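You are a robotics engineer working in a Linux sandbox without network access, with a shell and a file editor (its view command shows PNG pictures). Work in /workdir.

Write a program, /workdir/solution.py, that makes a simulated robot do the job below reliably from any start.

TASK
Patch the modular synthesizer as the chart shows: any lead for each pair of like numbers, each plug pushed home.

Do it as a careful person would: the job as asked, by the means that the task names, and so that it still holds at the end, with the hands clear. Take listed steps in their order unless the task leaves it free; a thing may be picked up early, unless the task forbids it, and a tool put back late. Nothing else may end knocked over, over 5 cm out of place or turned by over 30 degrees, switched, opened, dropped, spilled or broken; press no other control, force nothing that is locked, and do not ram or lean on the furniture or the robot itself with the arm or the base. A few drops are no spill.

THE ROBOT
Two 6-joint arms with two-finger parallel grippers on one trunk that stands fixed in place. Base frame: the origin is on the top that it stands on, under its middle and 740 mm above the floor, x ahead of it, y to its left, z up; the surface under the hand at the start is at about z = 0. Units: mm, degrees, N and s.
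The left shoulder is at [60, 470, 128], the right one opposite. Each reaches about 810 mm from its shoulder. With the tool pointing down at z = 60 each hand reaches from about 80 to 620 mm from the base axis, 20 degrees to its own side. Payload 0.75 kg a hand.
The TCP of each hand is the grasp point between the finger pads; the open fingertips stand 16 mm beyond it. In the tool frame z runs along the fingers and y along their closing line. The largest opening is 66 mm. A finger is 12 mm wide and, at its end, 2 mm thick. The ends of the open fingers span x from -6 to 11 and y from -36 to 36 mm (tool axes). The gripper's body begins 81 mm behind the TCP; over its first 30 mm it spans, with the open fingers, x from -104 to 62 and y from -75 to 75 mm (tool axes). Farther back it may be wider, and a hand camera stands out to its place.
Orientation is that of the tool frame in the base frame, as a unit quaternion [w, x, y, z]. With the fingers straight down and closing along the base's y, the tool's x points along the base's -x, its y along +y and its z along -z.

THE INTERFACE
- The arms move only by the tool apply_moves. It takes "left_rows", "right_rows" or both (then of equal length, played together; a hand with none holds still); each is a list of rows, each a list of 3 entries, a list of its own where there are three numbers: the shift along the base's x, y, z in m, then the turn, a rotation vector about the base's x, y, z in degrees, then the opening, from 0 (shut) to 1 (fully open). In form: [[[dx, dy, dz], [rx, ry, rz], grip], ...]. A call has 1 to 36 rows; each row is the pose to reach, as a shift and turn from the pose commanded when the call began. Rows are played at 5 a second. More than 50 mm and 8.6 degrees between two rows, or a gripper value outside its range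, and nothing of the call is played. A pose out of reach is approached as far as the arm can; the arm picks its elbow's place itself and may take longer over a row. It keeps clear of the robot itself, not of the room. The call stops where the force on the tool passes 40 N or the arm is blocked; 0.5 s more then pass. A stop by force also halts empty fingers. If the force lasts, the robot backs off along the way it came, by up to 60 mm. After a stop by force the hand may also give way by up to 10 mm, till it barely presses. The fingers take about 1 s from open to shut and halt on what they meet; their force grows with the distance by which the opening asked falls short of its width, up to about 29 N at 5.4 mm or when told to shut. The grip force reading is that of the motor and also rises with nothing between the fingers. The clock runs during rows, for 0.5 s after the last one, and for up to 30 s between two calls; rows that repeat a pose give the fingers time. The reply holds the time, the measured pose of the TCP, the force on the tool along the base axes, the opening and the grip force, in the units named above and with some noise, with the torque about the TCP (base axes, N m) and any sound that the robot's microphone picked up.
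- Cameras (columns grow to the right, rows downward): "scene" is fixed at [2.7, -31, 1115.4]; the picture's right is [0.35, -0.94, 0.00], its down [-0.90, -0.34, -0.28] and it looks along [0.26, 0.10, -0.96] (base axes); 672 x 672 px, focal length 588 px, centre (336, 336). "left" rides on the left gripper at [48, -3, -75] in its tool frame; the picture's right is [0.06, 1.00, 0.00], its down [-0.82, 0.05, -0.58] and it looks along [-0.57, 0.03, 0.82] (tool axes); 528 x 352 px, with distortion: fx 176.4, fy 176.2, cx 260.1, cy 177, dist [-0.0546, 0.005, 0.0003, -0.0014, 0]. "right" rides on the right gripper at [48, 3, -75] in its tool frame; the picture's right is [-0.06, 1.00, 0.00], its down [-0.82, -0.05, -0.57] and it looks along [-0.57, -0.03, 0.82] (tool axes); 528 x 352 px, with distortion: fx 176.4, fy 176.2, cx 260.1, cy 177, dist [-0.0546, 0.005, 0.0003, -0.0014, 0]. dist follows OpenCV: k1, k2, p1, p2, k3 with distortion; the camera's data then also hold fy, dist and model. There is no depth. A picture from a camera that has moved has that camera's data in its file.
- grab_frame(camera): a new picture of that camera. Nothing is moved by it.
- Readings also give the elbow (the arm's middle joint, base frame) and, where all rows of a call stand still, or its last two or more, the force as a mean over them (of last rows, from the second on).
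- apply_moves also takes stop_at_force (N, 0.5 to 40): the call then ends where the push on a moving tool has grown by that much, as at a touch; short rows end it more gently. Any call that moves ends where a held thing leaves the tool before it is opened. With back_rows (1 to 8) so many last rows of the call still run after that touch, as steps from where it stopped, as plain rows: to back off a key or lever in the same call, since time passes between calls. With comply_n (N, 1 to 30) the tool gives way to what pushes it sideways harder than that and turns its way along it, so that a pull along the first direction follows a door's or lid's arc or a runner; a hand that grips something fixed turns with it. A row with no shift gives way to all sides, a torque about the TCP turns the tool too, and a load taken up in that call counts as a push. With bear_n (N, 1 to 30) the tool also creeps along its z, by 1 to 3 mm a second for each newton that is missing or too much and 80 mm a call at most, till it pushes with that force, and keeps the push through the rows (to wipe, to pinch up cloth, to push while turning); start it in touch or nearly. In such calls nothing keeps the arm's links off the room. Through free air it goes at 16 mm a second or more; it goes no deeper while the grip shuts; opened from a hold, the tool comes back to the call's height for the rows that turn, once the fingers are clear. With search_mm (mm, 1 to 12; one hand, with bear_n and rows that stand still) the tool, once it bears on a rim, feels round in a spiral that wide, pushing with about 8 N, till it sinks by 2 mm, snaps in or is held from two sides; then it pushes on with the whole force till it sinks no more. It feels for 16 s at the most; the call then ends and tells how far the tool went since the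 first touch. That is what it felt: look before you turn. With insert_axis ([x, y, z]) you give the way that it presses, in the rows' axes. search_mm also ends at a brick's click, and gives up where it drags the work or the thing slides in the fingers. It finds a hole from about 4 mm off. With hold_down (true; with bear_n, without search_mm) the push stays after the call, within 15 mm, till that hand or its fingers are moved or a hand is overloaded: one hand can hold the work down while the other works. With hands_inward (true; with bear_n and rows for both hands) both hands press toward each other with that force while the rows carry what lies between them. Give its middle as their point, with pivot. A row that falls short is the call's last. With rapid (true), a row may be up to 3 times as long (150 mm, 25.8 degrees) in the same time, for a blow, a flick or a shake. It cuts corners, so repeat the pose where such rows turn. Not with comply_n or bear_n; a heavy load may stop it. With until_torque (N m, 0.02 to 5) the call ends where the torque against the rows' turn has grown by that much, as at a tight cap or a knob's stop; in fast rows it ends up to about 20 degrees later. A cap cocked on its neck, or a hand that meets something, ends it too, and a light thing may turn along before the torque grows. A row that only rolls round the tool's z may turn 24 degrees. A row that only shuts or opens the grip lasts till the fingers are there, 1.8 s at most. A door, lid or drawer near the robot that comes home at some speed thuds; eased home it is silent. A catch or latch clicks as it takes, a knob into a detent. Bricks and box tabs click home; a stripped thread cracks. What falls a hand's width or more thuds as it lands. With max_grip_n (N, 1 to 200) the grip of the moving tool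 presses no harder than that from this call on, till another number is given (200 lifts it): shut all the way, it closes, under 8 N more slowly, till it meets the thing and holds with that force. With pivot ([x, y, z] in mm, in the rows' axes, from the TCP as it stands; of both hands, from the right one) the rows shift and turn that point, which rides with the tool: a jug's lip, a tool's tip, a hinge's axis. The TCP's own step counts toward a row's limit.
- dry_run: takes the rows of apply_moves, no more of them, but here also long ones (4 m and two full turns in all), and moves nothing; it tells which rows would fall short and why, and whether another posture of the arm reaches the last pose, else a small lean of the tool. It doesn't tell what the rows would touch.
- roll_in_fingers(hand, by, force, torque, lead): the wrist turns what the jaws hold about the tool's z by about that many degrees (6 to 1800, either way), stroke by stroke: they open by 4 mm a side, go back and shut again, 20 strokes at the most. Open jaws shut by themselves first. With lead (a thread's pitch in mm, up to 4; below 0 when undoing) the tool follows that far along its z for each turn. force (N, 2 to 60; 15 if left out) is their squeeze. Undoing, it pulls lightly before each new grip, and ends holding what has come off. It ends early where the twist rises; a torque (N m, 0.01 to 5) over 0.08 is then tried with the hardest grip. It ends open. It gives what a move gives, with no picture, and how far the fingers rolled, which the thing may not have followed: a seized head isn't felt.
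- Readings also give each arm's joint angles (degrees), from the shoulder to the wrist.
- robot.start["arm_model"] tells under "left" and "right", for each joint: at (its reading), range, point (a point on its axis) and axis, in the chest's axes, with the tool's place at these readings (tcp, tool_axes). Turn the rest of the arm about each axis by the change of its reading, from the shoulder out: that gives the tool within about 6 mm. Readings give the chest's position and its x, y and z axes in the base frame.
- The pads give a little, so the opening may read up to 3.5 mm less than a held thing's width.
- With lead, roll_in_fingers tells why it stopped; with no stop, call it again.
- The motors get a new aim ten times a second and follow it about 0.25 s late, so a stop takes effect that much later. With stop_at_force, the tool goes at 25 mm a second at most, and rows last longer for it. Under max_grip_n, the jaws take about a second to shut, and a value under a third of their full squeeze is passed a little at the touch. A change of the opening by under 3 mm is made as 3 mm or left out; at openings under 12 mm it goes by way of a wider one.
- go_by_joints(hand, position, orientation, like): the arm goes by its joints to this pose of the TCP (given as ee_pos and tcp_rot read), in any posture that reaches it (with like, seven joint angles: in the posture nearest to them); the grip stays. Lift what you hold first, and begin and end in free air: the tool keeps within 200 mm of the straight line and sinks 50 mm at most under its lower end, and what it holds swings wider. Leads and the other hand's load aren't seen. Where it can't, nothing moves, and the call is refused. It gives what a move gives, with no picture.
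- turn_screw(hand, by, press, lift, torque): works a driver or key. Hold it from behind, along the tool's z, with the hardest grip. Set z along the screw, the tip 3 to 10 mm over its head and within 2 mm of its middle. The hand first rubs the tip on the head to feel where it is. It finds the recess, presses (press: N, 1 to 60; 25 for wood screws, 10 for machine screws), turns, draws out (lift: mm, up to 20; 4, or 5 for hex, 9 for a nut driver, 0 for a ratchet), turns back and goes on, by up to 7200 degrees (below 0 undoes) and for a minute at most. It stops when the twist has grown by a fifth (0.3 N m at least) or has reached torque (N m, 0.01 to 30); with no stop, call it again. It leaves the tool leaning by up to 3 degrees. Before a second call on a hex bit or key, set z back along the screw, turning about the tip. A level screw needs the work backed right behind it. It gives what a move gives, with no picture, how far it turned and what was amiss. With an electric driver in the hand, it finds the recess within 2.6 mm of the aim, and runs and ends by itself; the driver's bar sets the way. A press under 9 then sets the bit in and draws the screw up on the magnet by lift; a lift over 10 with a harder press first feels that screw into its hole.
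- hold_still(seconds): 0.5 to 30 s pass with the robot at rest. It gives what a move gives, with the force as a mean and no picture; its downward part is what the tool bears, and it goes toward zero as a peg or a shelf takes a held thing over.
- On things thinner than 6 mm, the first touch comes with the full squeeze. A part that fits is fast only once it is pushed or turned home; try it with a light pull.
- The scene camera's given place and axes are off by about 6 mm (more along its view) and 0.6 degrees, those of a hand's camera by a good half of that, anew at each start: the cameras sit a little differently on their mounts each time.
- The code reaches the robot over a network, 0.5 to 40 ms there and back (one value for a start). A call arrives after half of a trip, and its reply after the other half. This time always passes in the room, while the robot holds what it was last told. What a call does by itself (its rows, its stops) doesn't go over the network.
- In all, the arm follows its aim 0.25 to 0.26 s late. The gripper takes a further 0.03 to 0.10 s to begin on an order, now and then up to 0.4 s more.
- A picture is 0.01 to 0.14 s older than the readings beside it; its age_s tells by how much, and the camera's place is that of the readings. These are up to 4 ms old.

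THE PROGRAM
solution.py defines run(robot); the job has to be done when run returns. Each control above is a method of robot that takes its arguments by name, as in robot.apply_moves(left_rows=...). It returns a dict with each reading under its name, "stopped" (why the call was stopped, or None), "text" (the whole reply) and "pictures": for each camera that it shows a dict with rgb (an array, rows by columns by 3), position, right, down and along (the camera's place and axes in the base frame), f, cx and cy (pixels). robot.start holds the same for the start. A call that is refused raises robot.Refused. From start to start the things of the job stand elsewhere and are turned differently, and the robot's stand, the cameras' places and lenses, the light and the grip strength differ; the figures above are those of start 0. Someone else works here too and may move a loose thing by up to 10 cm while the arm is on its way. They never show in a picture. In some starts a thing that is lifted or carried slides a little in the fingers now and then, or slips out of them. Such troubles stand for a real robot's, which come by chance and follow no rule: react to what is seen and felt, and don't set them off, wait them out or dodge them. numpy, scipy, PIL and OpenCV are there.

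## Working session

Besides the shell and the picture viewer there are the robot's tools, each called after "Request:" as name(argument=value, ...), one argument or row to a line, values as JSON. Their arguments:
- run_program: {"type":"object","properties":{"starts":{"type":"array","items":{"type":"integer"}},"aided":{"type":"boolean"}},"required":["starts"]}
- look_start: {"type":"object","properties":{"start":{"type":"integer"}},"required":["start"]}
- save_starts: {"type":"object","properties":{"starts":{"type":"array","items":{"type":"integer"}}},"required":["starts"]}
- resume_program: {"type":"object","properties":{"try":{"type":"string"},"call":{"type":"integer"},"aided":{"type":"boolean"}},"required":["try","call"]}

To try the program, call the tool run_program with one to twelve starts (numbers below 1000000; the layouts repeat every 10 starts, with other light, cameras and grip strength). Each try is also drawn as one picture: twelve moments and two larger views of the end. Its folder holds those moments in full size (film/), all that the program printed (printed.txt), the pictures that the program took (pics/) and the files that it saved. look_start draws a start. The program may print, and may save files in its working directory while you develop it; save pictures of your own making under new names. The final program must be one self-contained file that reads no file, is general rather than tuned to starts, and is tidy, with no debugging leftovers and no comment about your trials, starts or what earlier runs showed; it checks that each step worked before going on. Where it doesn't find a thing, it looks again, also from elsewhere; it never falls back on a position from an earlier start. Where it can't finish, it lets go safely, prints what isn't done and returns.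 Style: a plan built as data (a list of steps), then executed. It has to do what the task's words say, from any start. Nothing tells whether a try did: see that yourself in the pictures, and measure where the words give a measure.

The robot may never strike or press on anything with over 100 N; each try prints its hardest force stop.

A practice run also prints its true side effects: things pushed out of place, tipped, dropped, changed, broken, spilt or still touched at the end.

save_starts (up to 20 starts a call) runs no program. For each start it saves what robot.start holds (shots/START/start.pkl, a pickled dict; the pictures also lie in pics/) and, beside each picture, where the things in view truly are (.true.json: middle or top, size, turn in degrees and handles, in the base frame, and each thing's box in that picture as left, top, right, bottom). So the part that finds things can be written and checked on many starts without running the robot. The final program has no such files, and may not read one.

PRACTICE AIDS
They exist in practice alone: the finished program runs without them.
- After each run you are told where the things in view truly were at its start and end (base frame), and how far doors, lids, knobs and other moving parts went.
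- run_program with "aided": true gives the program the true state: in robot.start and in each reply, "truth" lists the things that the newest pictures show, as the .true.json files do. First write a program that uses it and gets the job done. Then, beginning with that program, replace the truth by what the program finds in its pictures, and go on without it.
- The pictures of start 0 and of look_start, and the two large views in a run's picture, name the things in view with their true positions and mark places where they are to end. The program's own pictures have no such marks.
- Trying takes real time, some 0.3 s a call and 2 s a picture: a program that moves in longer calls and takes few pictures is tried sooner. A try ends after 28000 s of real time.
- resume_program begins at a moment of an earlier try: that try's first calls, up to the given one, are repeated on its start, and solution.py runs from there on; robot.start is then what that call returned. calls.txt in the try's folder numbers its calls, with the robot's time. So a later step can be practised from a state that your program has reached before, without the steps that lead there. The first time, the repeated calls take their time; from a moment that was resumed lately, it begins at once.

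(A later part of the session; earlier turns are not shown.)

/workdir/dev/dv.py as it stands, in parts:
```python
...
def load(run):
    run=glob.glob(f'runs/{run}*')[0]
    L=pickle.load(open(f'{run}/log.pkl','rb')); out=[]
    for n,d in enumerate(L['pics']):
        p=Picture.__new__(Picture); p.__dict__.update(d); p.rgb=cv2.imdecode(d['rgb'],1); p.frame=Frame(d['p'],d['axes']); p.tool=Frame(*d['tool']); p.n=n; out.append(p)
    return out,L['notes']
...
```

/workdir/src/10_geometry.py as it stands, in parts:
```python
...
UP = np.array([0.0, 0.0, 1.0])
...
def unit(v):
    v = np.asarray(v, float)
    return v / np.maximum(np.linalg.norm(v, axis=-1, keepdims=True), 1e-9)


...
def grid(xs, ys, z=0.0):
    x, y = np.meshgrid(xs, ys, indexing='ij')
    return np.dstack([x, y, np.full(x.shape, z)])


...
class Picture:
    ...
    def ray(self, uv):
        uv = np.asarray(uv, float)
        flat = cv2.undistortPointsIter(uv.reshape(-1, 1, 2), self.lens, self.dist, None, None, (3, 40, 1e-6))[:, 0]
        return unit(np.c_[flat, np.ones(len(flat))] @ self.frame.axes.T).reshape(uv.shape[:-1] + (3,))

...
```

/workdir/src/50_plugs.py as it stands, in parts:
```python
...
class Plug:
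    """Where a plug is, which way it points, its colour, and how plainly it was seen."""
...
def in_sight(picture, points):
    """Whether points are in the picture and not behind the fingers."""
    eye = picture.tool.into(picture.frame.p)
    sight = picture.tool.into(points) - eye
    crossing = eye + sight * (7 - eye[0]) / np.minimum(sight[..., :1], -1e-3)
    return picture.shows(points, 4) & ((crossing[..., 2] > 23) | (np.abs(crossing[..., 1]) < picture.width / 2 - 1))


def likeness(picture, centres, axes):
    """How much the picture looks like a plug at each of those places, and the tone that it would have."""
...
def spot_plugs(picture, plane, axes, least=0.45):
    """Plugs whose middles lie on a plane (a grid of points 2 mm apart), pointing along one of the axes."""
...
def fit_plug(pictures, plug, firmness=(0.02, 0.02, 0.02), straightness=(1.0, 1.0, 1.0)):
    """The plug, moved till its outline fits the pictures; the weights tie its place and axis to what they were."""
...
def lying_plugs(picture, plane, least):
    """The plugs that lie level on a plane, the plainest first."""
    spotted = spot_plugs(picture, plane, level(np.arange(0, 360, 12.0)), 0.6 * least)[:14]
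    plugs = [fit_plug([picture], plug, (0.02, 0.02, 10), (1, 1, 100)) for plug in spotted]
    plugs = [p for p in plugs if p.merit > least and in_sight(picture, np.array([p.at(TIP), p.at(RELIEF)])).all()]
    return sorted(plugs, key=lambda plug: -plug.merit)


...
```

```bash
cd /workdir && cat src/70_job.py dev/p11.py mk.sh tr.sh dev/dv.py
```

```text
# ---------------------------------------------------------------- the job

PINCH = np.array([2.7, 0, 11.5])     # the point of the tool that takes a lying plug
HOLD = np.array([2.7, 0, 7.0])       # the point of the tool that takes a hanging plug ...
HOLD_ALONG = -5.0                    # ... and the place on the plug that it takes
HOLD_TILT = 50.0                     # the tool's tilt when it holds a plug upright
HANG = 290.0                         # how far one plug hangs under the other

# Stations for the left arm; the right arm has them mirrored.
PARK = (260, 300, 230, 0, 0)
TABLE_VIEWS = [(160, 220, 160, -10, 0), (270, 300, 160, -10, 0), (360, 340, 160, -10, 10),
               (450, 380, 160, -10, 20), (520, 400, 150, -10, 25)]
SEARCH_VIEWS = [(290, 60, 165, 0, -10), (320, 0, 200, 0, -10), (240, 20, 180, 0, -5), (280, 130, 190, 0, -10)]
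PANEL_VIEWS = [(70, 110, 70, 0, -25), (20, 60, 60, -30, 0), (0, 20, 90, -80, 5), (20, 40, 75, -50, 45),
               (20, 110, 75, -25, 45), (0, -40, 50, 0, 50), (0, 90, 100, -70, 30), (20, 120, 130, 0, 0),
               (20, 150, 90, 50, -30), (0, 150, 80, 90, -40), (0, 170, 140, 80, -20)]
CHART_VIEWS = [(350, 0, 255, 0, 65), (300, 40, 260, 0, 68), (380, -30, 250, -5, 65), (260, 0, 270, 0, 65)]


def mirrored(arm, view):
    x, y, z, heading, tilt = view
    return np.array([x, arm.sense * y, z, arm.sense * heading, tilt, 0.0])


class Job:
    """What is known of the desk, and the things that the robot can do there."""

    def __init__(self, robot):
        self.robot = robot
        self.arms = {side: Arm(robot, side) for side in SIDES}
        self.panel = self.chart = None
        self.sightings, self.pairs, self.seated = [], [], set()
        self.held = {}          # for each arm, the plug that it holds upright, in the tool's frame
        self.tone = None        # of the lead in hand
        self.views = [(arm, view) for view in TABLE_VIEWS for arm in self.arms.values()]

    def other(self, arm):
        return next(a for a in self.arms.values() if a is not arm)

    @property
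    def table(self):
        return self.panel.p[2] - CASE_HEIGHT

    def off_things(self, points):
        return np.minimum(off_case(self.panel, points), off_chart(self.chart, points))

    def room_along(self, arm, stations):
        """The least room between the hand and the things on the desk, on its way through stations."""
        q = arm.route(stations)
        if q is None:
            return -np.inf
        poses = arm.model.true_pose(q[1:])
        return self.off_things(poses.p[:, None] + HAND @ np.swapaxes(poses.axes, 1, 2)).min()

    # ------------------------------------------------------------ looking round

    def park(self):
        travel({arm: [mirrored(arm, PARK)] for arm in self.arms.values()})

    def sight_jacks(self, picture, found):
        """Add a sighting of the jacks, and fit the arms and the panel anew."""
        found = found and sharpen(picture, self.panel or level_fit(JACKS[found[0]], picture.on_level(found[1], 48)), *found)
        if not found:
            return False
        self.sightings.append((picture, *found))
        self.panel, misfits = adjust({side: arm.model for side, arm in self.arms.items()},
                                     self.panel or level_fit(JACKS[found[0]], picture.on_level(found[1], 48)), self.sightings)
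        trace('calib', len(found[0]), misfits.max(), self.panel.p)    #DEV
        return True

    def get_bearings(self, side):
        """Find the synthesizer, and learn from views of its jacks where this hand truly is."""
        arm = self.arms[side]
        for view in SEARCH_VIEWS:
            arm.go(mirrored(arm, view), rest=2)
            picture = arm.look()
            if self.sight_jacks(picture, find_jacks(picture, 48)):
                break
        else:
            raise Setback('the synthesizer is not to be seen')
        for view in PANEL_VIEWS:
            station = mirrored(arm, view)
            station[:3] = self.panel.out(station[:3])
            if arm.reaches(station):
                arm.go(station, rest=2)
                picture = arm.look()
                self.sight_jacks(picture, measure_jacks(picture, self.panel, 12))
        arm.go(mirrored(arm, PARK))

    def read_chart(self):
        for view, arm in itertools.product(CHART_VIEWS, self.arms.values()):
            arm.go(mirrored(arm, (290, 200, 240, 0, 15)), mirrored(arm, view), rest=2)
            picture = arm.look()
            arm.go(mirrored(arm, (290, 200, 240, 0, 15)), mirrored(arm, PARK))
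            found = find_chart(picture, self.table)
            pairs = found and like_numbers(picture, *found)
            if pairs:
                self.chart = found[0]
                self.pairs = sorted(pairs, key=lambda p: (sum(k >= COLUMNS for k in p), abs(JACKS[p[0], 1] - JACKS[p[1], 1])))
                return
        raise Setback('the chart cannot be read')

    # ------------------------------------------------------------ fetching a lead

    def plugs_on_table(self, picture, least):
        plane = grid(np.arange(-60, 200, 2.0), np.arange(-200, 200, 2.0), self.table + RADIUS) + picture.frame.p * [1, 1, 0]
        plugs = []
        for plug in lying_plugs(picture, plane, least):
            line_of_sight = np.linspace(plug.centre, picture.frame.p, 40)
            if self.off_things(line_of_sight).min() > 2 and off_robot(plug.centre) > 0:
                plugs.append(plug)
        return plugs

    def grasps(self, picture, plug):
        """Ways to take a lying lead by that plug or by the cord behind it: cost, station, length of cord given away."""
        points, ways = follow_cord(picture, plug, 12)
        places = [(plug.centre, ways[0], 0)] + [(points[k], ways[k], 5 * k) for k in (4, 7, 10)]
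        for place, way, along in places:
            cost = 4 * clutter(picture, place, way) + (0.4 + along / 200) * (along > 0) - plug.merit + place[0] / 400
            for skew, tilt, bank in itertools.product((0, -13, 13, -360, -347, 360, 347), (0, -15, -28, 15), (0, -8, 8, -16, 16)):
                lift = self.table + 4.5 + 0.07 * abs(tilt) + 0.2 * abs(bank)
                yield (cost + abs(wrap(skew)) / 60 + abs(tilt) / 150 + abs(bank) / 40,
                       station_for(np.r_[place[:2], lift], PINCH, way + skew, tilt, bank), along, plug)

    def way_down(self, arm, station):
        """Stations from where the hand is to just over a grasp; None if there is no room or no reach."""
        over = station - np.r_[40 * attitude(*station[3:])[:, 2], 0, 0, 0]
        if abs(arm.station(pose_at(station))[3] - station[3]) > 1 or self.room_along(arm, [over, over, station]) < 5:
            return None
        here = arm.station()
        for way in ([np.r_[here[:3], station[3], 0, 0], np.r_[over[:2], 120, over[3:]], over],
                    [np.r_[here[:3], station[3], 0, 0], np.r_[here[:2], 70, over[3:]], over]):
            if self.room_along(arm, [here, *way, station]) > 5:
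                return way
        return None

    def fetch(self):
        """Find a free lead and lift it by one end. Returns the arm and the length of cord given away."""
        for _ in range(len(self.views)):
            arm, view = self.views[0]
            self.other(arm).go(mirrored(self.other(arm), PARK))
            arm.go(mirrored(arm, view), rest=2)
            picture = arm.look()
            plugs = self.plugs_on_table(picture, 0.42)
            trace('plugs', *[np.r_[p.centre[:2], p.merit] for p in plugs])    #DEV
            for _, station, along, plug in sorted((g for p in plugs for g in self.grasps(picture, p)), key=lambda g: g[0]):
                way = self.way_down(arm, station)
                if way:
                    self.pick(arm, way, station, plug, along)
                    return arm, along
            self.views.append(self.views.pop(0))
        raise Setback('no free lead is to be seen')

    def pick(self, arm, way, station, plug, along):
        trace('pick', station, along)    #DEV
        arm.go(*way, rest=2)
        now = fit_plug([arm.look()], plug, (0.02, 0.02, 10), (1, 1, 100))
        trace('refit', now.merit, now.centre - plug.centre)    #DEV
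        if along == 0:
            if now.merit < 0.5 * plug.merit:
                arm.go(*way[::-1])
                raise Setback('the lead is no longer where it was')
            station[:3] += now.centre - plug.centre
        arm.grip(24)
        arm.go(station + np.r_[8 * UP, 0, 0, 0], station, pace=0.4, rest=1)
        arm.grip(0)
        arm.go(*way[::-1])
        if not 2 < arm.width < 11:
            raise Setback('the lead was missed')
        self.tone = plug.tone

    # ------------------------------------------------------------ a plug for each hand

    def hanging_place(self, arm):
        """Where this hand takes a hanging plug."""
        return np.array([190.0, -20.0 * arm.sense, self.panel.p[2] + 115])

    def aloft(self, arm, drop):
        """The station from which the far plug of the lead in this hand hangs at the hanging place."""
        heading = -55 * arm.sense
        return station_for(self.hanging_place(self.other(arm)) + drop * UP - 45 * level(heading), HOLD, heading, 55)

    def take_hanging(self, arm):
        """Take the hanging plug so that it can be put in upright."""
        heading, near = -45 * arm.sense, self.hanging_place(arm)
        pictures = []
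        for aside in (40, -20):
            arm.go(station_for(near + spin(2, heading) @ [-75, aside * arm.sense, 35], HOLD, heading, 70), rest=2)
            pictures.append(arm.look())
        plug = hanging_plug(pictures, near, self.tone)
        if plug is None:
            raise Setback('no plug is seen hanging')
        trace('fit', plug.merit, plug.centre, plug.axis)    #DEV
        for short in (40, 0):
            station = station_for(plug.at(HOLD_ALONG) - short * level(heading), HOLD, heading, HOLD_TILT)
            arm.go(station, pace=0.6, rest=2)
            pictures.append(arm.look())
            plug = fit_plug(pictures, plug, straightness=(8, 8, 8))
            trace('fit', plug.merit, plug.centre, plug.axis)    #DEV
        arm.settle(pose_at(station_for(plug.at(HOLD_ALONG), HOLD, heading, HOLD_TILT)), 1.2, 3)
        plug = plug.carried(arm.pose.inverse())
        arm.grip(0)
        if not 7.5 < arm.width < 11:
            raise Setback('the hanging plug was missed')
        self.held[arm] = Plug(plug.centre * [1, 0, 1], plug.axis * [1, 0, 1], plug.tone)
        trace('taken', plug.centre, plug.axis, arm.width)    #DEV
        self.check_hold(arm, arm.look())

    def check_hold(self, arm, picture):
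        """Measure anew how the plug sits in the fingers."""
        was = self.held[arm]
        plug = fit_plug([picture.placed(arm.model.camera())], was, (0.3, 0.02, 0.3), (30, 1, 30))
        trace('hold', plug.merit, plug.centre - was.centre, plug.axis - was.axis)    #DEV
        self.held[arm] = plug

    def share(self, first, along):
        """From a lead held anyhow in one hand, to one of its plugs upright in each."""
        second = self.other(first)
        first.go(mirrored(first, (300, 270, 320, -40, 0)), mirrored(first, (280, 230, 470, -50, 35)), self.aloft(first, HANG + 20 - along))
        second.go(mirrored(second, (200, 170, 220, -30, 20)))
        self.take_hanging(second)
        half_way = {arm: mirrored(arm, (190, 58, 315, -50, 50)) for arm in (first, second)}
        travel({first: [half_way[first], station_for(self.hanging_place(first) + (along + 15) * UP, HOLD, -45 * first.sense, 65)],
                second: [half_way[second], self.aloft(second, HANG)]})
        first.look()    #DEV
        first.grip(FULL_OPENING)
        self.take_hanging(first)
        travel({arm: [half_way[arm]] for arm in half_way})

    # ------------------------------------------------------------ plugging in

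    def over_jack(self, arm, place, heading):
        """The station that holds this hand's plug upright with its tip at a place."""
        plug = self.held[arm]
        return station_for(place, plug.at(TIP), heading, np.degrees(np.arctan2(plug.axis[0], plug.axis[2])))

    def heading_for(self, arm, jack):
        """As square to the rows as the arm's reach allows."""
        place = self.panel.out(JACKS[jack])
        for skew in range(5, 60, 5):
            heading = bearing(self.panel.axes[:, 0]) - skew * arm.sense
            if arm.reaches(*[self.over_jack(arm, place + z * UP, heading) for z in (110, -20)]):
                return heading
        raise Setback('a jack is out of reach')

    def plug_in(self, arm, jack, heading):
        place = self.panel.out(JACKS[jack])
        arm.go(self.over_jack(arm, place + 14 * UP, heading), rest=2)
        picture = arm.look()
        self.check_hold(arm, picture)
        indices, pixels = measure_jacks(picture, self.panel, 5, [jack])
        if len(indices):
            trace('jack', picture.on_level(pixels[0], place[2]) - place)    #DEV
            place = picture.on_level(pixels[0], place[2])
        tip = self.held[arm].at(TIP)
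        for shift in ((0, 0), (2, 0), (-2, 0), (0, 2), (0, -2), (4, 0), (-4, 0)):
            aim = place + spin(2, heading) @ np.r_[shift, 0]
            arm.go(self.over_jack(arm, aim + 3 * UP, heading), rest=1)
            arm.settle(pose_at(self.over_jack(arm, aim + 3 * UP, heading)), 0.8, 3, tip)
            arm.look()    #DEV
            arm.go(self.over_jack(arm, aim - 1 * UP, heading), self.over_jack(arm, aim - 6 * UP, heading), rest=1)
            trace('peck', shift, (arm.pose.out(tip) - place) @ spin(2, heading), arm.force)    #DEV
            if arm.pose.out(tip)[2] < place[2] - 3.8:
                break
        else:
            raise Setback('the plug does not find its jack')
        axes, sideways = arm.pose.axes, np.zeros(3)
        for force in (12, 20, 26, 30, 33, 35, 35):
            arm.press(Frame(arm.pose.out(HOLD) - axes @ HOLD, axes), sideways - force * UP, self.held[arm].at(BODY))
            sideways += 0.5 * arm.force * [1, 1, 0]
            trace('push', force, (arm.pose.out(tip) - place) @ spin(2, heading), arm.force, arm.reply.get('heard'))    #DEV
            if 'snap' in arm.reply.get('heard', ''):
                break
        arm.press(arm.pose, np.zeros(3), HOLD, rows=2)
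        arm.grip(22)
        del self.held[arm]
        arm.go(arm.station() + np.r_[20 * UP - 25 * level(heading), 0, 0, 0], rest=1)
        picture = arm.look()
        plug = fit_plug([picture], Plug(place + 12 * UP, -UP), (1, 1, 0.02), (20, 20, 20))
        trace('seated', plug.merit, plug.centre - place)    #DEV
        self.seated.add(jack)

    def patch(self, pair):
        """Put the two plugs in hand into a pair of jacks, and lay the cord to the back."""
        ends = list(zip(self.arms.values(), sorted(pair, key=lambda k: -JACKS[k, 1])))
        (a, j), (b, k) = sorted(ends, key=lambda end: (end[1] >= COLUMNS, -end[0].sense * JACKS[end[1], 1]))
        heading = {a: self.heading_for(a, j), b: self.heading_for(b, k)}
        yaw = bearing(self.panel.axes[:, 0])
        wait = np.array([JACKS[k, 0], JACKS[j, 1] + b.sense * max(150, abs(JACKS[j, 1] - JACKS[k, 1])), 0])

        def at(arm, place, shift, way):
            return self.over_jack(arm, self.panel.out(place + shift), way)

        aside = yaw - 45 * b.sense
        travel({a: [at(a, JACKS[j], [60, 0, 150], yaw - 35 * a.sense), at(a, JACKS[j], [60, 0, 80], yaw - 30 * a.sense), at(a, JACKS[j], [0, 0, 60], heading[a])],
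                b: [at(b, wait, [60, 0, 150], aside), at(b, wait, [60, 0, 80], aside), at(b, wait, [40, 0, 65], aside)]})
        self.robot.grab_frame(camera='scene')    #DEV
        self.plug_in(a, j, heading[a])
        self.robot.grab_frame(camera='scene')    #DEV
        self.leave(a)
        b.go(at(b, JACKS[k], [40, 0, 65], heading[b] - 15 * b.sense), at(b, JACKS[k], [0, 0, 60], heading[b]))
        self.robot.grab_frame(camera='scene')    #DEV
        self.plug_in(b, k, heading[b])
        self.leave(b)
        self.robot.grab_frame(camera='scene')    #DEV

    def leave(self, arm):
        up = arm.station() + np.r_[90 * UP, 0, 0, 0]
        arm.go(up)
        arm.opening = FULL_OPENING
        arm.go(mirrored(arm, (250, 170, 230, 0, 15)), mirrored(arm, PARK))

def state(job):
    return dict(errors={s:a.model.errors.tolist() for s,a in job.arms.items()},panel=(job.panel.p.tolist(),job.panel.axes.tolist()),chart=(job.chart.p.tolist(),job.chart.axes.tolist()),pairs=job.pairs,seated=sorted(job.seated),call=_T['calls'])
def run(robot):
    try:
        job=Job(robot); job.park()
        for s in SIDES: job.get_bearings(s)
        job.read_chart(); note('state',state(job))
        for pair in job.pairs[:4]:
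            job.share(*job.fetch()); job.patch(pair); note('state',state(job))
    except Setback as e: trace('SETBACK',e); print(e)
    finally: dump()
#!/bin/bash
# mk.sh dev-main...
cd /workdir && cat src/05_dev.py src/[1-7]*.py "$@" > solution.py && python3 -c "import runpy; runpy.run_path('solution.py')"
#!/bin/bash
grep -vE '^calib|^  #[0-9]+ (pic|play [^!]*$)' /workdir/runs/$1*/trace.txt | cut -c1-${2:-240}
import glob, pickle, sys, os
for _f in ['src/05_dev.py']+sorted(glob.glob('src/[1-9]*.py')): exec(compile(open(_f).read(),_f,'exec'))
np.set_printoptions(precision=2,suppress=True,linewidth=200)
def load(run):
    run=glob.glob(f'runs/{run}*')[0]
    L=pickle.load(open(f'{run}/log.pkl','rb')); out=[]
    for n,d in enumerate(L['pics']):
        p=Picture.__new__(Picture); p.__dict__.update(d); p.rgb=cv2.imdecode(d['rgb'],1); p.frame=Frame(d['p'],d['axes']); p.tool=Frame(*d['tool']); p.n=n; out.append(p)
    return out,L['notes']
def save(f,im): cv2.imwrite(f,im[...,::-1] if im.ndim==3 else im)
def tile(ims,cols,f='v/m.png',labels=None):
    h=max(i.shape[0] for i in ims); w=max(i.shape[1] for i in ims)
    W=np.zeros((h*((len(ims)+cols-1)//cols),w*min(cols,len(ims)),3),np.uint8)
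    for k,i in enumerate(ims):
        i=np.ascontiguousarray(i if i.ndim==3 else np.dstack([i]*3))
        if labels is not None: cv2.putText(i,str(labels[k]),(3,14),0,.45,(0,255,255),1)
        W[h*(k//cols):h*(k//cols)+i.shape[0],w*(k%cols):w*(k%cols)+i.shape[1]]=i
    save(f,W)
def zoom(im,s): return cv2.resize(im,None,fx=s,fy=s,interpolation=cv2.INTER_CUBIC if s>1 else cv2.INTER_AREA)
def upright(p,J,w=22,lo=-8,hi=62,st=.14):
    d=unit((J-p.frame.p)*[1,1,0]); s=np.cross(d,UP)
    zs=np.arange(hi,lo,-st); xs=np.arange(-w,w,st)
    im=p.sample(J+zs[:,None,None]*UP+xs[None,:,None]*s,how=cv2.INTER_CUBIC)
    im=np.ascontiguousarray((255*(im/255.)**.55).astype(np.uint8))
    for z in range(0,hi,5): cv2.line(im,(0,int((hi-z)/st)),(8 if z%10 else 16,int((hi-z)/st)),(255,0,0))
    return im
if __name__=='__main__':
    os.path.exists("v/m.png") and os.remove("v/m.png")
    P,N=load(sys.argv[1]); mode,cols,sc=sys.argv[2],int(sys.argv[3]),float(sys.argv[4]); ids=[]
    for a in sys.argv[5:]:
        if a[0].isalpha(): ids+=[p.n for p in P if p.who==a]
        elif '-' in a: x,y=a.split('-'); ids+=list(range(int(x),min(int(y)+1,len(P))))
        else: ids.append(int(a))
    crop={'f':np.s_[:,:],'h':np.s_[:230,70:450],'c':np.s_[60:210,185:335]}[mode]
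    tile([zoom(P[i].rgb[crop][::-1,::-1],sc) for i in ids],cols,labels=[f'{i} {P[i].side[0]} {P[i].who}' for i in ids])
```

```bash
cd /workdir && cat src/30_panel.py src/40_chart.py dev/mkres.py dev/res0.py | cut -c1-260; ./tr.sh 018 | tail -20; python3 dev/dv.py 018 f 2 1.4 26 27 28 29
```

```text
# ---------------------------------------------------------------- the synthesizer

# The panel's frame lies on its face, amid the jacks: x toward the knobs, y to the left.
COLUMNS = 10
JACK_PITCH, ROW_PITCH = 32.0, 40.0
JACKS = np.array([[x, ((COLUMNS - 1) / 2 - i) * JACK_PITCH, 0]
                  for x in (ROW_PITCH / 2, -ROW_PITCH / 2) for i in range(COLUMNS)])
CASE_FRONT, CASE_BACK, CASE_HALF_WIDTH, CASE_HEIGHT = -50.0, 102.0, 173.0, 52.0
KNOB_ROW = 64.0
MODULE_COLOURS = np.array([[205, 170, 40], [120, 180, 140], [215, 135, 85], [125, 160, 210], [200, 195, 200]], float)


def disc_filter(step):
    """Answers to the dark disc round a jack."""
    t = np.arange(-9, 9.01, step)
    r = np.hypot(*np.meshgrid(t, t))
    disc, around = (r > 3.5) & (r < 6.3), (r > 6.7) & (r < 9)
    return (around / around.sum() - disc / disc.sum()).astype(np.float32)


def find_jacks(picture, height):
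    """Find the grid of jacks anywhere in a picture: their indices and pixels, or None."""
    plane = grid(np.arange(60, 520.0), np.arange(-340, 340.0), height)
    image = picture.sample(plane)
    score = cv2.filter2D(np.log(image.max(2).astype(np.float32) + 30), -1, disc_filter(1))
    score[ndi.minimum_filter(image.max(2), 17) == 0] = 0
    spots = np.argwhere((score == ndi.maximum_filter(score, 15)) & (score > 0.2))
    spots = spots[np.argsort(-score[tuple(spots.T)])[:45]]
    flat, layout = spots @ [1, 1j], JACKS[:, :2] @ [1, 1j]
    smooth = cv2.blur(image, (7, 7)) + 1.0
    wanted = np.repeat(MODULE_COLOURS / MODULE_COLOURS.sum(1, keepdims=True), 2, axis=0)
    design = np.c_[JACKS[:, :2], np.ones(len(JACKS))]
    probes = (np.array([-42, -6, 36, KNOB_ROW, 80])[:, None] + ROW_PITCH / 2) / ROW_PITCH
    best, found, seen = 16.0, None, set()
    for a, b in itertools.permutations(flat, 2):
        scale = (b - a) / (1j * JACK_PITCH)
        if not (0.8 < abs(scale) < 1.2 and abs(np.angle(scale)) < 1.0):
            continue
        for anchor in layout:
            guess = a + (layout - anchor) * scale
            for _ in range(3):
                gaps = np.abs(guess[:, None] - flat)
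                hit, nearest = gaps.min(1) < 7, gaps.argmin(1)
                if min(hit[:COLUMNS].sum(), hit[COLUMNS:].sum()) < 2:
                    break
                guess = design @ np.linalg.lstsq(design[hit], flat[nearest[hit]], rcond=None)[0]
            else:
                key = tuple(np.where(hit, nearest, -1))
                if key in seen:
                    continue
                seen.add(key)
                at = guess[COLUMNS:] + (guess[:COLUMNS] - guess[COLUMNS:]) * probes
                colour = smooth[np.clip(at.real.astype(int), 0, plane.shape[0] - 1),
                                np.clip(at.imag.astype(int), 0, plane.shape[1] - 1)]
                value = colour.max(2)
                like = np.exp(-(norm(colour / colour.sum(2, keepdims=True) - wanted) / 0.08) ** 2) * (value > 50)
                merit = (hit * np.tile(like[1], 2)).sum() + like[[0, 2, 4]].sum() + ((value[3] < 0.6 * value[2]) * like[2]).sum()
                if merit > best:
                    best, found = merit, (np.flatnonzero(hit), picture.pixel(plane[tuple(spots[nearest[hit]].T)]))
    return found


def measure_jacks(picture, panel, reach, among=range(len(JACKS))):
    """Indices and exact pixels of the free jacks that lie within reach of where they are expected."""
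    step, disc = 0.25, disc_filter(0.25)
    offsets = np.arange(-reach - 9, reach + 9.01, step)
    value = picture.rgb.max(2).astype(np.float32)
    indices, pixels = [], []
    for k in among:
        sight = panel.out(JACKS[k]) - picture.frame.p
        if -sight[2] / (sight @ sight) < 0.0018 or not picture.shows(panel.out(JACKS[k] + grid([-7, 7], [-7, 7]))).all():
            continue
        patch = picture.sample(panel.out(JACKS[k] + grid(offsets, offsets)), value, cv2.INTER_CUBIC)
        bright = np.percentile(patch, 90) + 1
        top = peak(cv2.matchTemplate(patch, disc, cv2.TM_CCORR) / bright)
        if top is None or top[1] < 0.25:
            continue
        i, j = np.round(top[0]).astype(int)
        if np.percentile(patch[i:i + len(disc), j:j + len(disc)][disc > 0], 5) > 0.4 * bright:
            indices.append(k)
            pixels.append(picture.pixel(panel.out(JACKS[k] + np.r_[top[0] * step - reach, 0])))
    return np.array(indices, int), np.array(pixels).reshape(-1, 2)


def resect(picture, points, pixels, stiffness=0.01):
    """The picture, placed so that those points fall on those pixels."""
    def moved(x):
        return picture.placed(Frame(picture.frame.p + x[:3], turn(x[3:]) @ picture.frame.axes))

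    fit = least_squares(lambda x: np.r_[(moved(x).pixel(points) - pixels).ravel(), x * stiffness],
                        np.zeros(6), loss='soft_l1', f_scale=0.5)
    return moved(fit.x)


def sharpen(picture, panel, indices, pixels):
    """From some roughly found jacks to all that can be measured exactly; None if they don't fit the grid."""
    for reach in (5, 2, None):
        if len(indices) < 5 or np.ptp(JACKS[indices, 0]) == 0:
            return None
        picture = resect(picture, panel.out(JACKS[indices]), pixels)
        if reach:
            indices, pixels = measure_jacks(picture, panel, reach)
    good = norm(picture.pixel(panel.out(JACKS[indices])) - pixels) < 0.5
    return (indices[good], pixels[good]) if good.sum() >= max(5, 0.7 * len(good)) else None


def level_fit(local, world):
    """The level frame that best takes the local points to the others."""
    a, b = local - local.mean(0), world - world.mean(0)
    axes = spin(2, np.degrees(np.angle(np.sum((b[:, :2] @ [1, 1j]) * (a[:, :2] @ [1, -1j])))))
    return Frame(world.mean(0) - axes @ local.mean(0), axes)


def adjust(models, panel, sightings):
    """Fit both arms' errors and the panel's place to all sightings (picture, indices, pixels) of the jacks.

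    Returns the panel and each sighting's misfit in pixels.
    """
    size = len(ERROR_SIZES)

    def misfits(x):
        frame, result = Frame(x[:3], spin(2, x[3])), [None] * len(sightings)
        for k, (side, model) in enumerate(models.items()):
            model.errors = x[4 + k * size:4 + (k + 1) * size].copy()
            own = [n for n, s in enumerate(sightings) if s[0].side == side]
            if own:
                cameras = model.true_pose(np.array([sightings[n][0].q for n in own])) @ model.camera()
                for n, p, axes in zip(own, cameras.p, cameras.axes):
                    picture, indices, pixels = sightings[n]
                    result[n] = picture.image_of((frame.out(JACKS[indices]) - p) @ axes) - pixels
        return frame, result

    def residuals(x):
        off = np.concatenate(misfits(x)[1])
        return np.r_[(off / (1 + norm(off)[:, None] ** 2) ** 0.25).ravel(),
                     x[4:] / np.tile(ERROR_SIZES, len(models)), (x[2] - CASE_HEIGHT) / 15]

    start = np.concatenate([panel.p, [bearing(panel.axes[:, 0])]] + [model.errors for model in models.values()])
    frame, result = misfits(least_squares(residuals, start, method='lm', ftol=1e-3).x)
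    return frame, np.array([norm(off).mean() for off in result])


# ---------------------------------------------------------------- the chart

# The chart's frame lies amid its lower edge: x up its face, y to the left.
CHART_SLOPE, CHART_LENGTH, CHART_HALF_WIDTH = 60.0, 305.0, 210.0
CIRCLES = np.array([[x, ((COLUMNS - 1) / 2 - i) * 40.1, 0] for x in (217, 150) for i in range(COLUMNS)])


def ring_filter(step):
    """Answers to a white circle with a dark rim."""
    t = np.arange(-18, 18.01, step)
    r = np.hypot(*np.meshgrid(t, t))
    white, rim = (r > 11.5) & (r < 14.5), (r > 15.8) & (r < 17.8)
    return (white / white.sum() - rim / rim.sum()).astype(np.float32)


def chart_frame(x):
    return Frame(x[..., :3], spin(2, x[..., 3]) @ spin(1, -x[..., 4]))


def find_chart(picture, table):
    """The chart's frame and the exact places of its circles, or None if they don't all show."""
    white = np.log(picture.rgb.min(2).astype(np.float32) + 20)
    plane = chart_frame(np.array([picture.frame.p[0] + 250, 0, table, 0, CHART_SLOPE]))
    face = picture.sample(plane.out(grid(np.arange(340.0), np.arange(-420, 420.0))), white)
    score = np.max([cv2.filter2D(face, -1, ring_filter(18 / n)) for n in (14, 16, 18, 20, 23)], axis=0)
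    score = ndi.maximum_filter(score.clip(0, 0.5), 5)
    eye, best = plane.into(picture.frame.p), (0, None)
    for yaw in range(-30, 31, 2):
        feet = grid(np.arange(-110, 110.0, 4), np.arange(-170, 170.0, 4)).reshape(-1, 3) + plane.p
        sight = plane.into(feet[:, None] + CIRCLES @ (spin(2, yaw) @ plane.axes).T) - eye
        at = eye[:2] - sight[..., :2] * eye[2] / sight[..., 2:] + [0, 420]
        merit = ndi.map_coordinates(score, np.moveaxis(at, -1, 0), order=0).mean(1)
        best = max(best, (merit.max(), np.r_[feet[merit.argmax()], yaw, CHART_SLOPE]), key=lambda b: b[0])
    x = best[1]
    if x is None:
        return None
    for reach in (7, 3):
        offsets = np.arange(-reach - 18, reach + 18.01, 0.5)
        frame, places = chart_frame(x), []
        for circle in CIRCLES:
            patch = picture.sample(frame.out(circle + grid(offsets, offsets)), white)
            top = peak(cv2.matchTemplate(patch, ring_filter(0.5), cv2.TM_CCORR))
            if top is None or top[1] < 0.06:
                return None
            places.append(frame.out(circle + np.r_[top[0] * 0.5 - reach, 0]))
        pixels = picture.pixel(places)
        x = least_squares(lambda y: np.r_[(picture.pixel(chart_frame(y).out(CIRCLES)) - pixels).ravel(),
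                                          0.2 * (y[4] - CHART_SLOPE)], x, loss='soft_l1').x
    if norm(picture.pixel(chart_frame(x).out(CIRCLES)) - pixels).max() > 2.5:
        return None
    return chart_frame(x), np.array(places)


def like_numbers(picture, chart, places):
    """The pairs of circles that hold the same number, or None if that isn't plain."""
    offsets = np.arange(-14, 14.01, 0.5)
    square, grey = grid(offsets, offsets) @ chart.axes.T, picture.rgb.mean(2).astype(np.float32)
    inside = np.hypot(*np.meshgrid(offsets, offsets)) < 13.5
    glyphs = []
    for place in places:
        patch = picture.sample(place + square, grey, cv2.INTER_CUBIC)
        ink = ((1 - patch / np.percentile(patch[inside], 85)) * inside).astype(np.float32)
        glyphs.append(cv2.GaussianBlur(ink, (0, 0), 1.5) - 0.8 * cv2.GaussianBlur(ink, (0, 0), 6))
    like = np.array([[cv2.matchTemplate(np.pad(a, 3), b, cv2.TM_CCORR_NORMED).max() for b in glyphs] for a in glyphs])
    np.fill_diagonal(like, -1)
    mates = like.argmax(1)
    ranked = np.sort(like, axis=1)
    trace('glyphs', ranked[:, -1].min(), (ranked[:, -1] - ranked[:, -2]).min())    #DEV
    if (mates[mates] != np.arange(len(mates))).any() or ranked[:, -1].min() < 0.85:
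        return None
    return [(a, int(b)) for a, b in enumerate(mates) if a < b]
# prints a dev snippet that lets Arm() be built in a resumed run
import pickle,sys,numpy as np
st=pickle.load(open(f'shots/{sys.argv[1]}/start.pkl','rb'))
def plain(x):
    if isinstance(x,dict): return {k:plain(v) for k,v in x.items()}
    return np.asarray(x).tolist()
d={'arm_model':plain(st['arm_model']),'pictures':{s:plain(dict(st['pictures'][s],rgb=[[[0,0,0]]])) for s in ('left','right')}}
print('_START =',d)
print('''
def resumed(robot):
    robot.start = {**robot.start, **_START}
    return robot
def st_of(point, local, head, tilt):
    return np.r_[point-attitude(head,tilt)@local,head,tilt,0]
def fr(st): return Frame(st[:3],attitude(*st[3:]))
''')
_START = {'arm_model': {'left': {'at': [36.58, -9.11, 0.0, 85.05, -0.09, 105.12, 36.45], 'range': [[-175.0, 175.0], [-104.0, 70.0], [0.0, 0.0], [2.0, 178.0], [-175.0, 175.0], [-105.0, 126.0], [-175.0, 175.0]], 'point': [[60.0, 470.0, -48.0], [60.0, 470.0, 0.0]

def resumed(robot):
    robot.start = {**robot.start, **_START}
    return robot
def st_of(point, local, head, tilt):
    return np.r_[point-attitude(head,tilt)@local,head,tilt,0]
def fr(st): return Frame(st[:3],attitude(*st[3:]))

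glyphs 0.97 0.04
plugs [173.74, 286.01, 0.82] [207.48, 288.69, 0.79]
pick [174.31, 288.65, 16.4, 77.88, 0.0, 0.0] 0
refit 0.75 [0.03, 0.35, 0.0]
hanging 0.11 [-7.35, 63.08, -49.22]
fit 0.06 [187.36, 91.85, 115.57] [0.12, -0.06, -0.99]
fit 0.02 [190.08, 94.86, 113.82] [0.23, 0.1, -0.97]
fit 0.02 [191.12, 95.21, 113.53] [0.26, 0.11, -0.96]
settled right t=109.7 at [188.2, 91.5, 125.6, 44.9, 50.0, -0.1] F [0.3, 0.0, -1.7] w 65.9 [0.97, -0.61, 0.66] [-0.11, -0.05, -0.08]
SETBACK the hanging plug was missed
```

View /workdir/v/m.png

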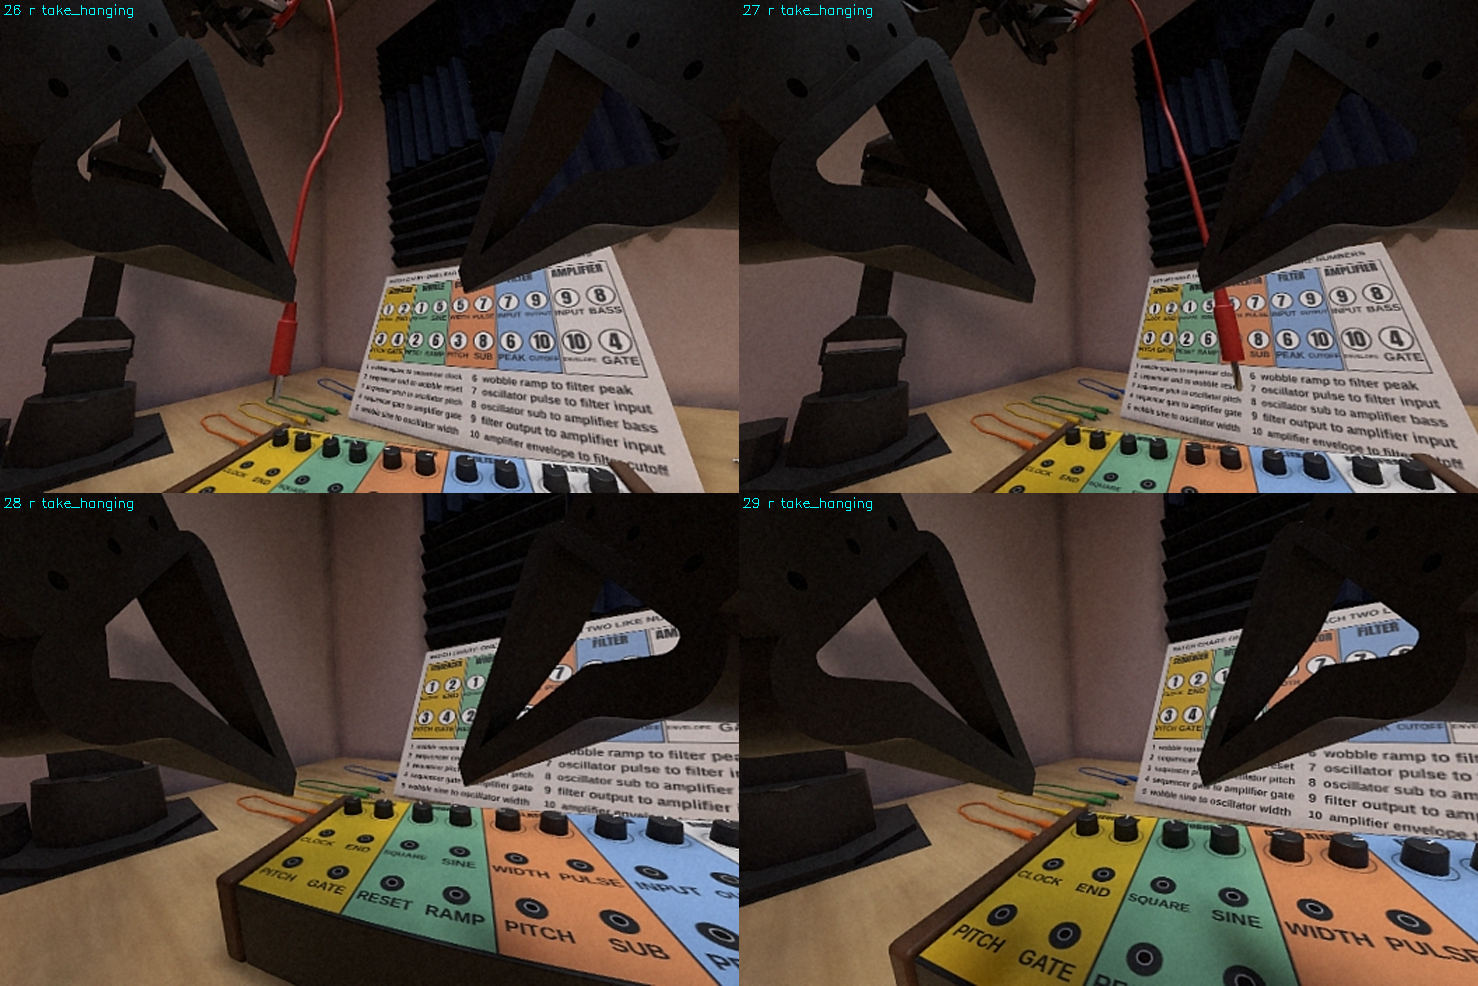

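```bash
cd /workdir && cat > dev/t20.py <<'E'
import sys; sys.path.insert(0,'dev')
from dv import *
P,N=load('018')
a,b=P[26],P[27]
def px(x,y): return np.array([527-x/1.4,351-y/1.4])
ra,rb=a.ray(px(283,347)),b.ray(px(1231-739,334))
t=np.linalg.lstsq(np.c_[ra,-rb],b.frame.p-a.frame.p,rcond=None)[0]
c=a.frame.p+ra*t[0]; print(c,b.frame.p+rb*t[1],t)
for p in (a,b): print(likeness(p,c[None],-UP), in_sight(p,c), p.frame.p)
f=fit_plug([a,b],Plug(c,-UP),straightness=(8,8,8)); print(f.centre,f.axis,f.merit)
for p in (a,b): print(likeness(p,f.centre[None],f.axis))
near=np.array([190,20,N['state'][0]['panel'][0][2]+115])
first=a
ahead = unit((near - first.frame.p) * [1, 1, 0]); across = np.cross(UP, ahead)
axes = unit(np.arange(-0.3, 0.31, 0.1)[:, None] * across - UP)
upright = grid(np.arange(-90, 110.0, 2), np.arange(-100, 100.0, 2)) @ np.array([UP, across, ahead])
for depth in (-35,0,45): print([(p.centre.round(),round(float(p.merit),2)) for p in spot_plugs(first, near + ahead * depth + upright, axes, 0.15)[:6]])
print(lying_plugs(P[24],grid(np.arange(100,300,2.),np.arange(200,400,2.),N['state'][0]['panel'][0][2]-47),.4)[0].tone)
E
python3 dev/t20.py
```

```text
[131.73 -51.81 180.36] [131.7  -51.85 179.93] [77.22 80.69]
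(array([0.], dtype=float32), array([[2.66, 0.29, 0.27]], dtype=float32)) True [  97.89 -120.68  189.02]
(array([0.], dtype=float32), array([[2.73, 0.34, 0.29]], dtype=float32)) True [ 56.25 -79.28 188.08]
[133.25 -52.04 181.01] [-0.09 -0.06 -0.99] 0.0011697341687977314
(array([0.], dtype=float32), array([[2.61, 0.36, 0.33]], dtype=float32))
(array([0.], dtype=float32), array([[2.8 , 0.37, 0.32]], dtype=float32))
[(array([157.,  -1., 173.]), 0.58), (array([154.,   2., 213.]), 0.23), (array([244., -57., 245.]), 0.22), (array([191., -22., 149.]), 0.21), (array([201., -29., 145.]), 0.21), (array([233., -50., 229.]), 0.21)]
[(array([172.,  32., 165.]), 0.74), (array([183.,  24., 177.]), 0.43), (array([172.,  32., 211.]), 0.3), (array([212.,   6., 135.]), 0.28), (array([240., -13., 247.]), 0.26), (array([267., -30., 159.]), 0.2)]
[(array([191.,  73., 159.]), 0.34), (array([250.,  35., 115.]), 0.3), (array([206.,  63., 169.]), 0.29), (array([241.,  40., 121.]), 0.29), (array([198.,  69., 251.]), 0.27), (array([181.,  80., 119.]), 0.23)]
[2.48 0.71 0.59]
```

```bash
cd /workdir && grep -nE '^  #(4[6-9]|5[0-9]|6[0-9]) ' runs/018*/trace.txt | cut -c1-170; cat > dev/t20.py <<'E'
import sys; sys.path.insert(0,'dev')
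from dv import *
P,N=load('018')
for p in P[26:30]:
    print(p.n,[t for t in (p.truth or []) if 'red' in str(t)][:3])
E
python3 dev/t20.py; ls runs/018*; tail -5 runs/018*/calls.txt
```

```text
67:  #46 pic 21 right get_bearings
69:  #47 play right t=65.9 at [298.5, -142.6, 193.1, -80.3, -20.1, -0.1] F [-1.94, -3.18, -0.99] w 65.9 [0.23, 0.69, -0.46, -0.18, 0.0, -0.03]
70:  #48 pic 22 right get_bearings
72:  #49 play right t=69.3 at [260.8, -300.7, 231.2, -0.5, -0.1, 0.2] F [2.9, 2.6, 1.5] w 65.9 [0.2, -0.58, 0.66, -0.34, -0.28, -0.35]
73:  #50 play left t=72.4 at [351.1, 0.6, 255.4, 0.1, 65.3, -0.2] F [-1.57, 5.55, -1.22] w 65.9 [0.32, 0.67, -0.7, 0.27, 0.28, -0.18]
74:  #51 pic 23 left read_chart
75:  #52 play left t=75.2 at [261.9, 300.8, 231.8, 0.5, 0.5, -0.3] F [2.5, -1.6, 1.6] w 65.9 [0.15, -0.38, 0.6, 0.2, 0.33, -0.37]
77:  #53 play right t=76.3 at [260.1, -301.5, 230.7, 0.0, 0.1, -0.1] F [2.8, 1.5, 1.4] w 65.9 [0.35, -0.4, 0.5, 0.03, -0.26, -0.1]
78:  #54 play left t=78.2 at [160.4, 221.8, 157.4, -9.8, -0.3, 0.1] F [0.64, -0.05, 1.83] w 65.9 [0.49, 0.58, 0.01, -0.05, 0.17, 0.45]
79:  #55 pic 24 left fetch
82:  #56 play left t=84.0 at [173.6, 287.9, 56.6, 77.6, -0.2, -0.2] F [1.58, -2.75, -0.17] w 65.9 [-0.41, -0.4, 0.32, -0.06, 0.13, -0.11]
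83:  #57 pic 25 left pick
85:  #58 play left t=85.4 at [173.3, 288.3, 56.7, 77.6, -0.1, -0.1] F [0.86, -2.25, -0.55] w 23.6 [-0.22, -0.4, 0.34, -0.06, -0.07, -0.11]
86:  #59 play left t=86.9 at [173.8, 290.3, 17.1, 78.0, 0.0, 0.2] F [-0.5, 0.2, 3.4] w 23.6 [0.06, 0.88, 0.22, -0.13, -0.42, -0.02]
87:  #60 play left t=88.1 at [173.6, 290.4, 17.0, 77.9, 0.0, 0.2] F [-1.12, 0.09, 7.66] w 9.1 [0.04, 0.69, 0.2, -0.13, -0.13, 0.08]
88:  #61 play left t=90.0 at [161.2, 223.8, 157.1, 78.6, -0.4, -0.4] F [0.8, 0.1, -2.5] w 9.1 [0.07, 0.06, -1.1, 0.01, 0.66, -0.47]
89:  #62 play left t=96.7 at [161.3, 57.7, 483.6, -55.3, 54.2, -0.3] F [-0.6, 4.0, -5.5] w 9.1 [0.5, -0.33, 1.01, -1.14, -1.02, 0.84]
90:  #63 play right t=98.4 at [200.5, -168.4, 219.0, 30.0, 19.6, -0.3] F [0.4, -1.2, 0.7] w 65.9 [0.27, -0.02, 0.63, -0.19, -0.41, 0.4]
91:  #64 play right t=101.2 at [160.5, -63.2, 206.5, 45.2, 70.0, -0.2] F [0.4, 0.5, 1.87] w 65.9 [0.17, 0.17, 0.78, 0.07, 0.16, 0.31]
92:  #65 pic 26 right take_hanging
93:  #66 play right t=102.7 at [118.7, -21.8, 205.9, 45.3, 70.2, -0.4] F [1.22, -3.21, -0.58] w 65.9 [0.2, 0.27, -0.51, 0.68, 0.21, -0.48]
94:  #67 pic 27 right take_hanging
97:  #68 play right t=105.4 at [157.9, 60.5, 126.1, 45.1, 50.1, 0.0] F [-0.22, -4.95, -0.35] w 65.9 [0.1, 0.67, -0.91, 0.48, 0.38, -0.48]
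98:  #69 pic 28 right take_hanging
26 []
27 []
28 []
29 []
calls.txt
film
film.png
log.pkl
pics
printed.txt
solution.py
trace.txt
71 106.8 s grab_frame
72 107.8 s apply_moves
73 108.7 s apply_moves
74 109.7 s apply_moves
75 111.2 s apply_moves
```

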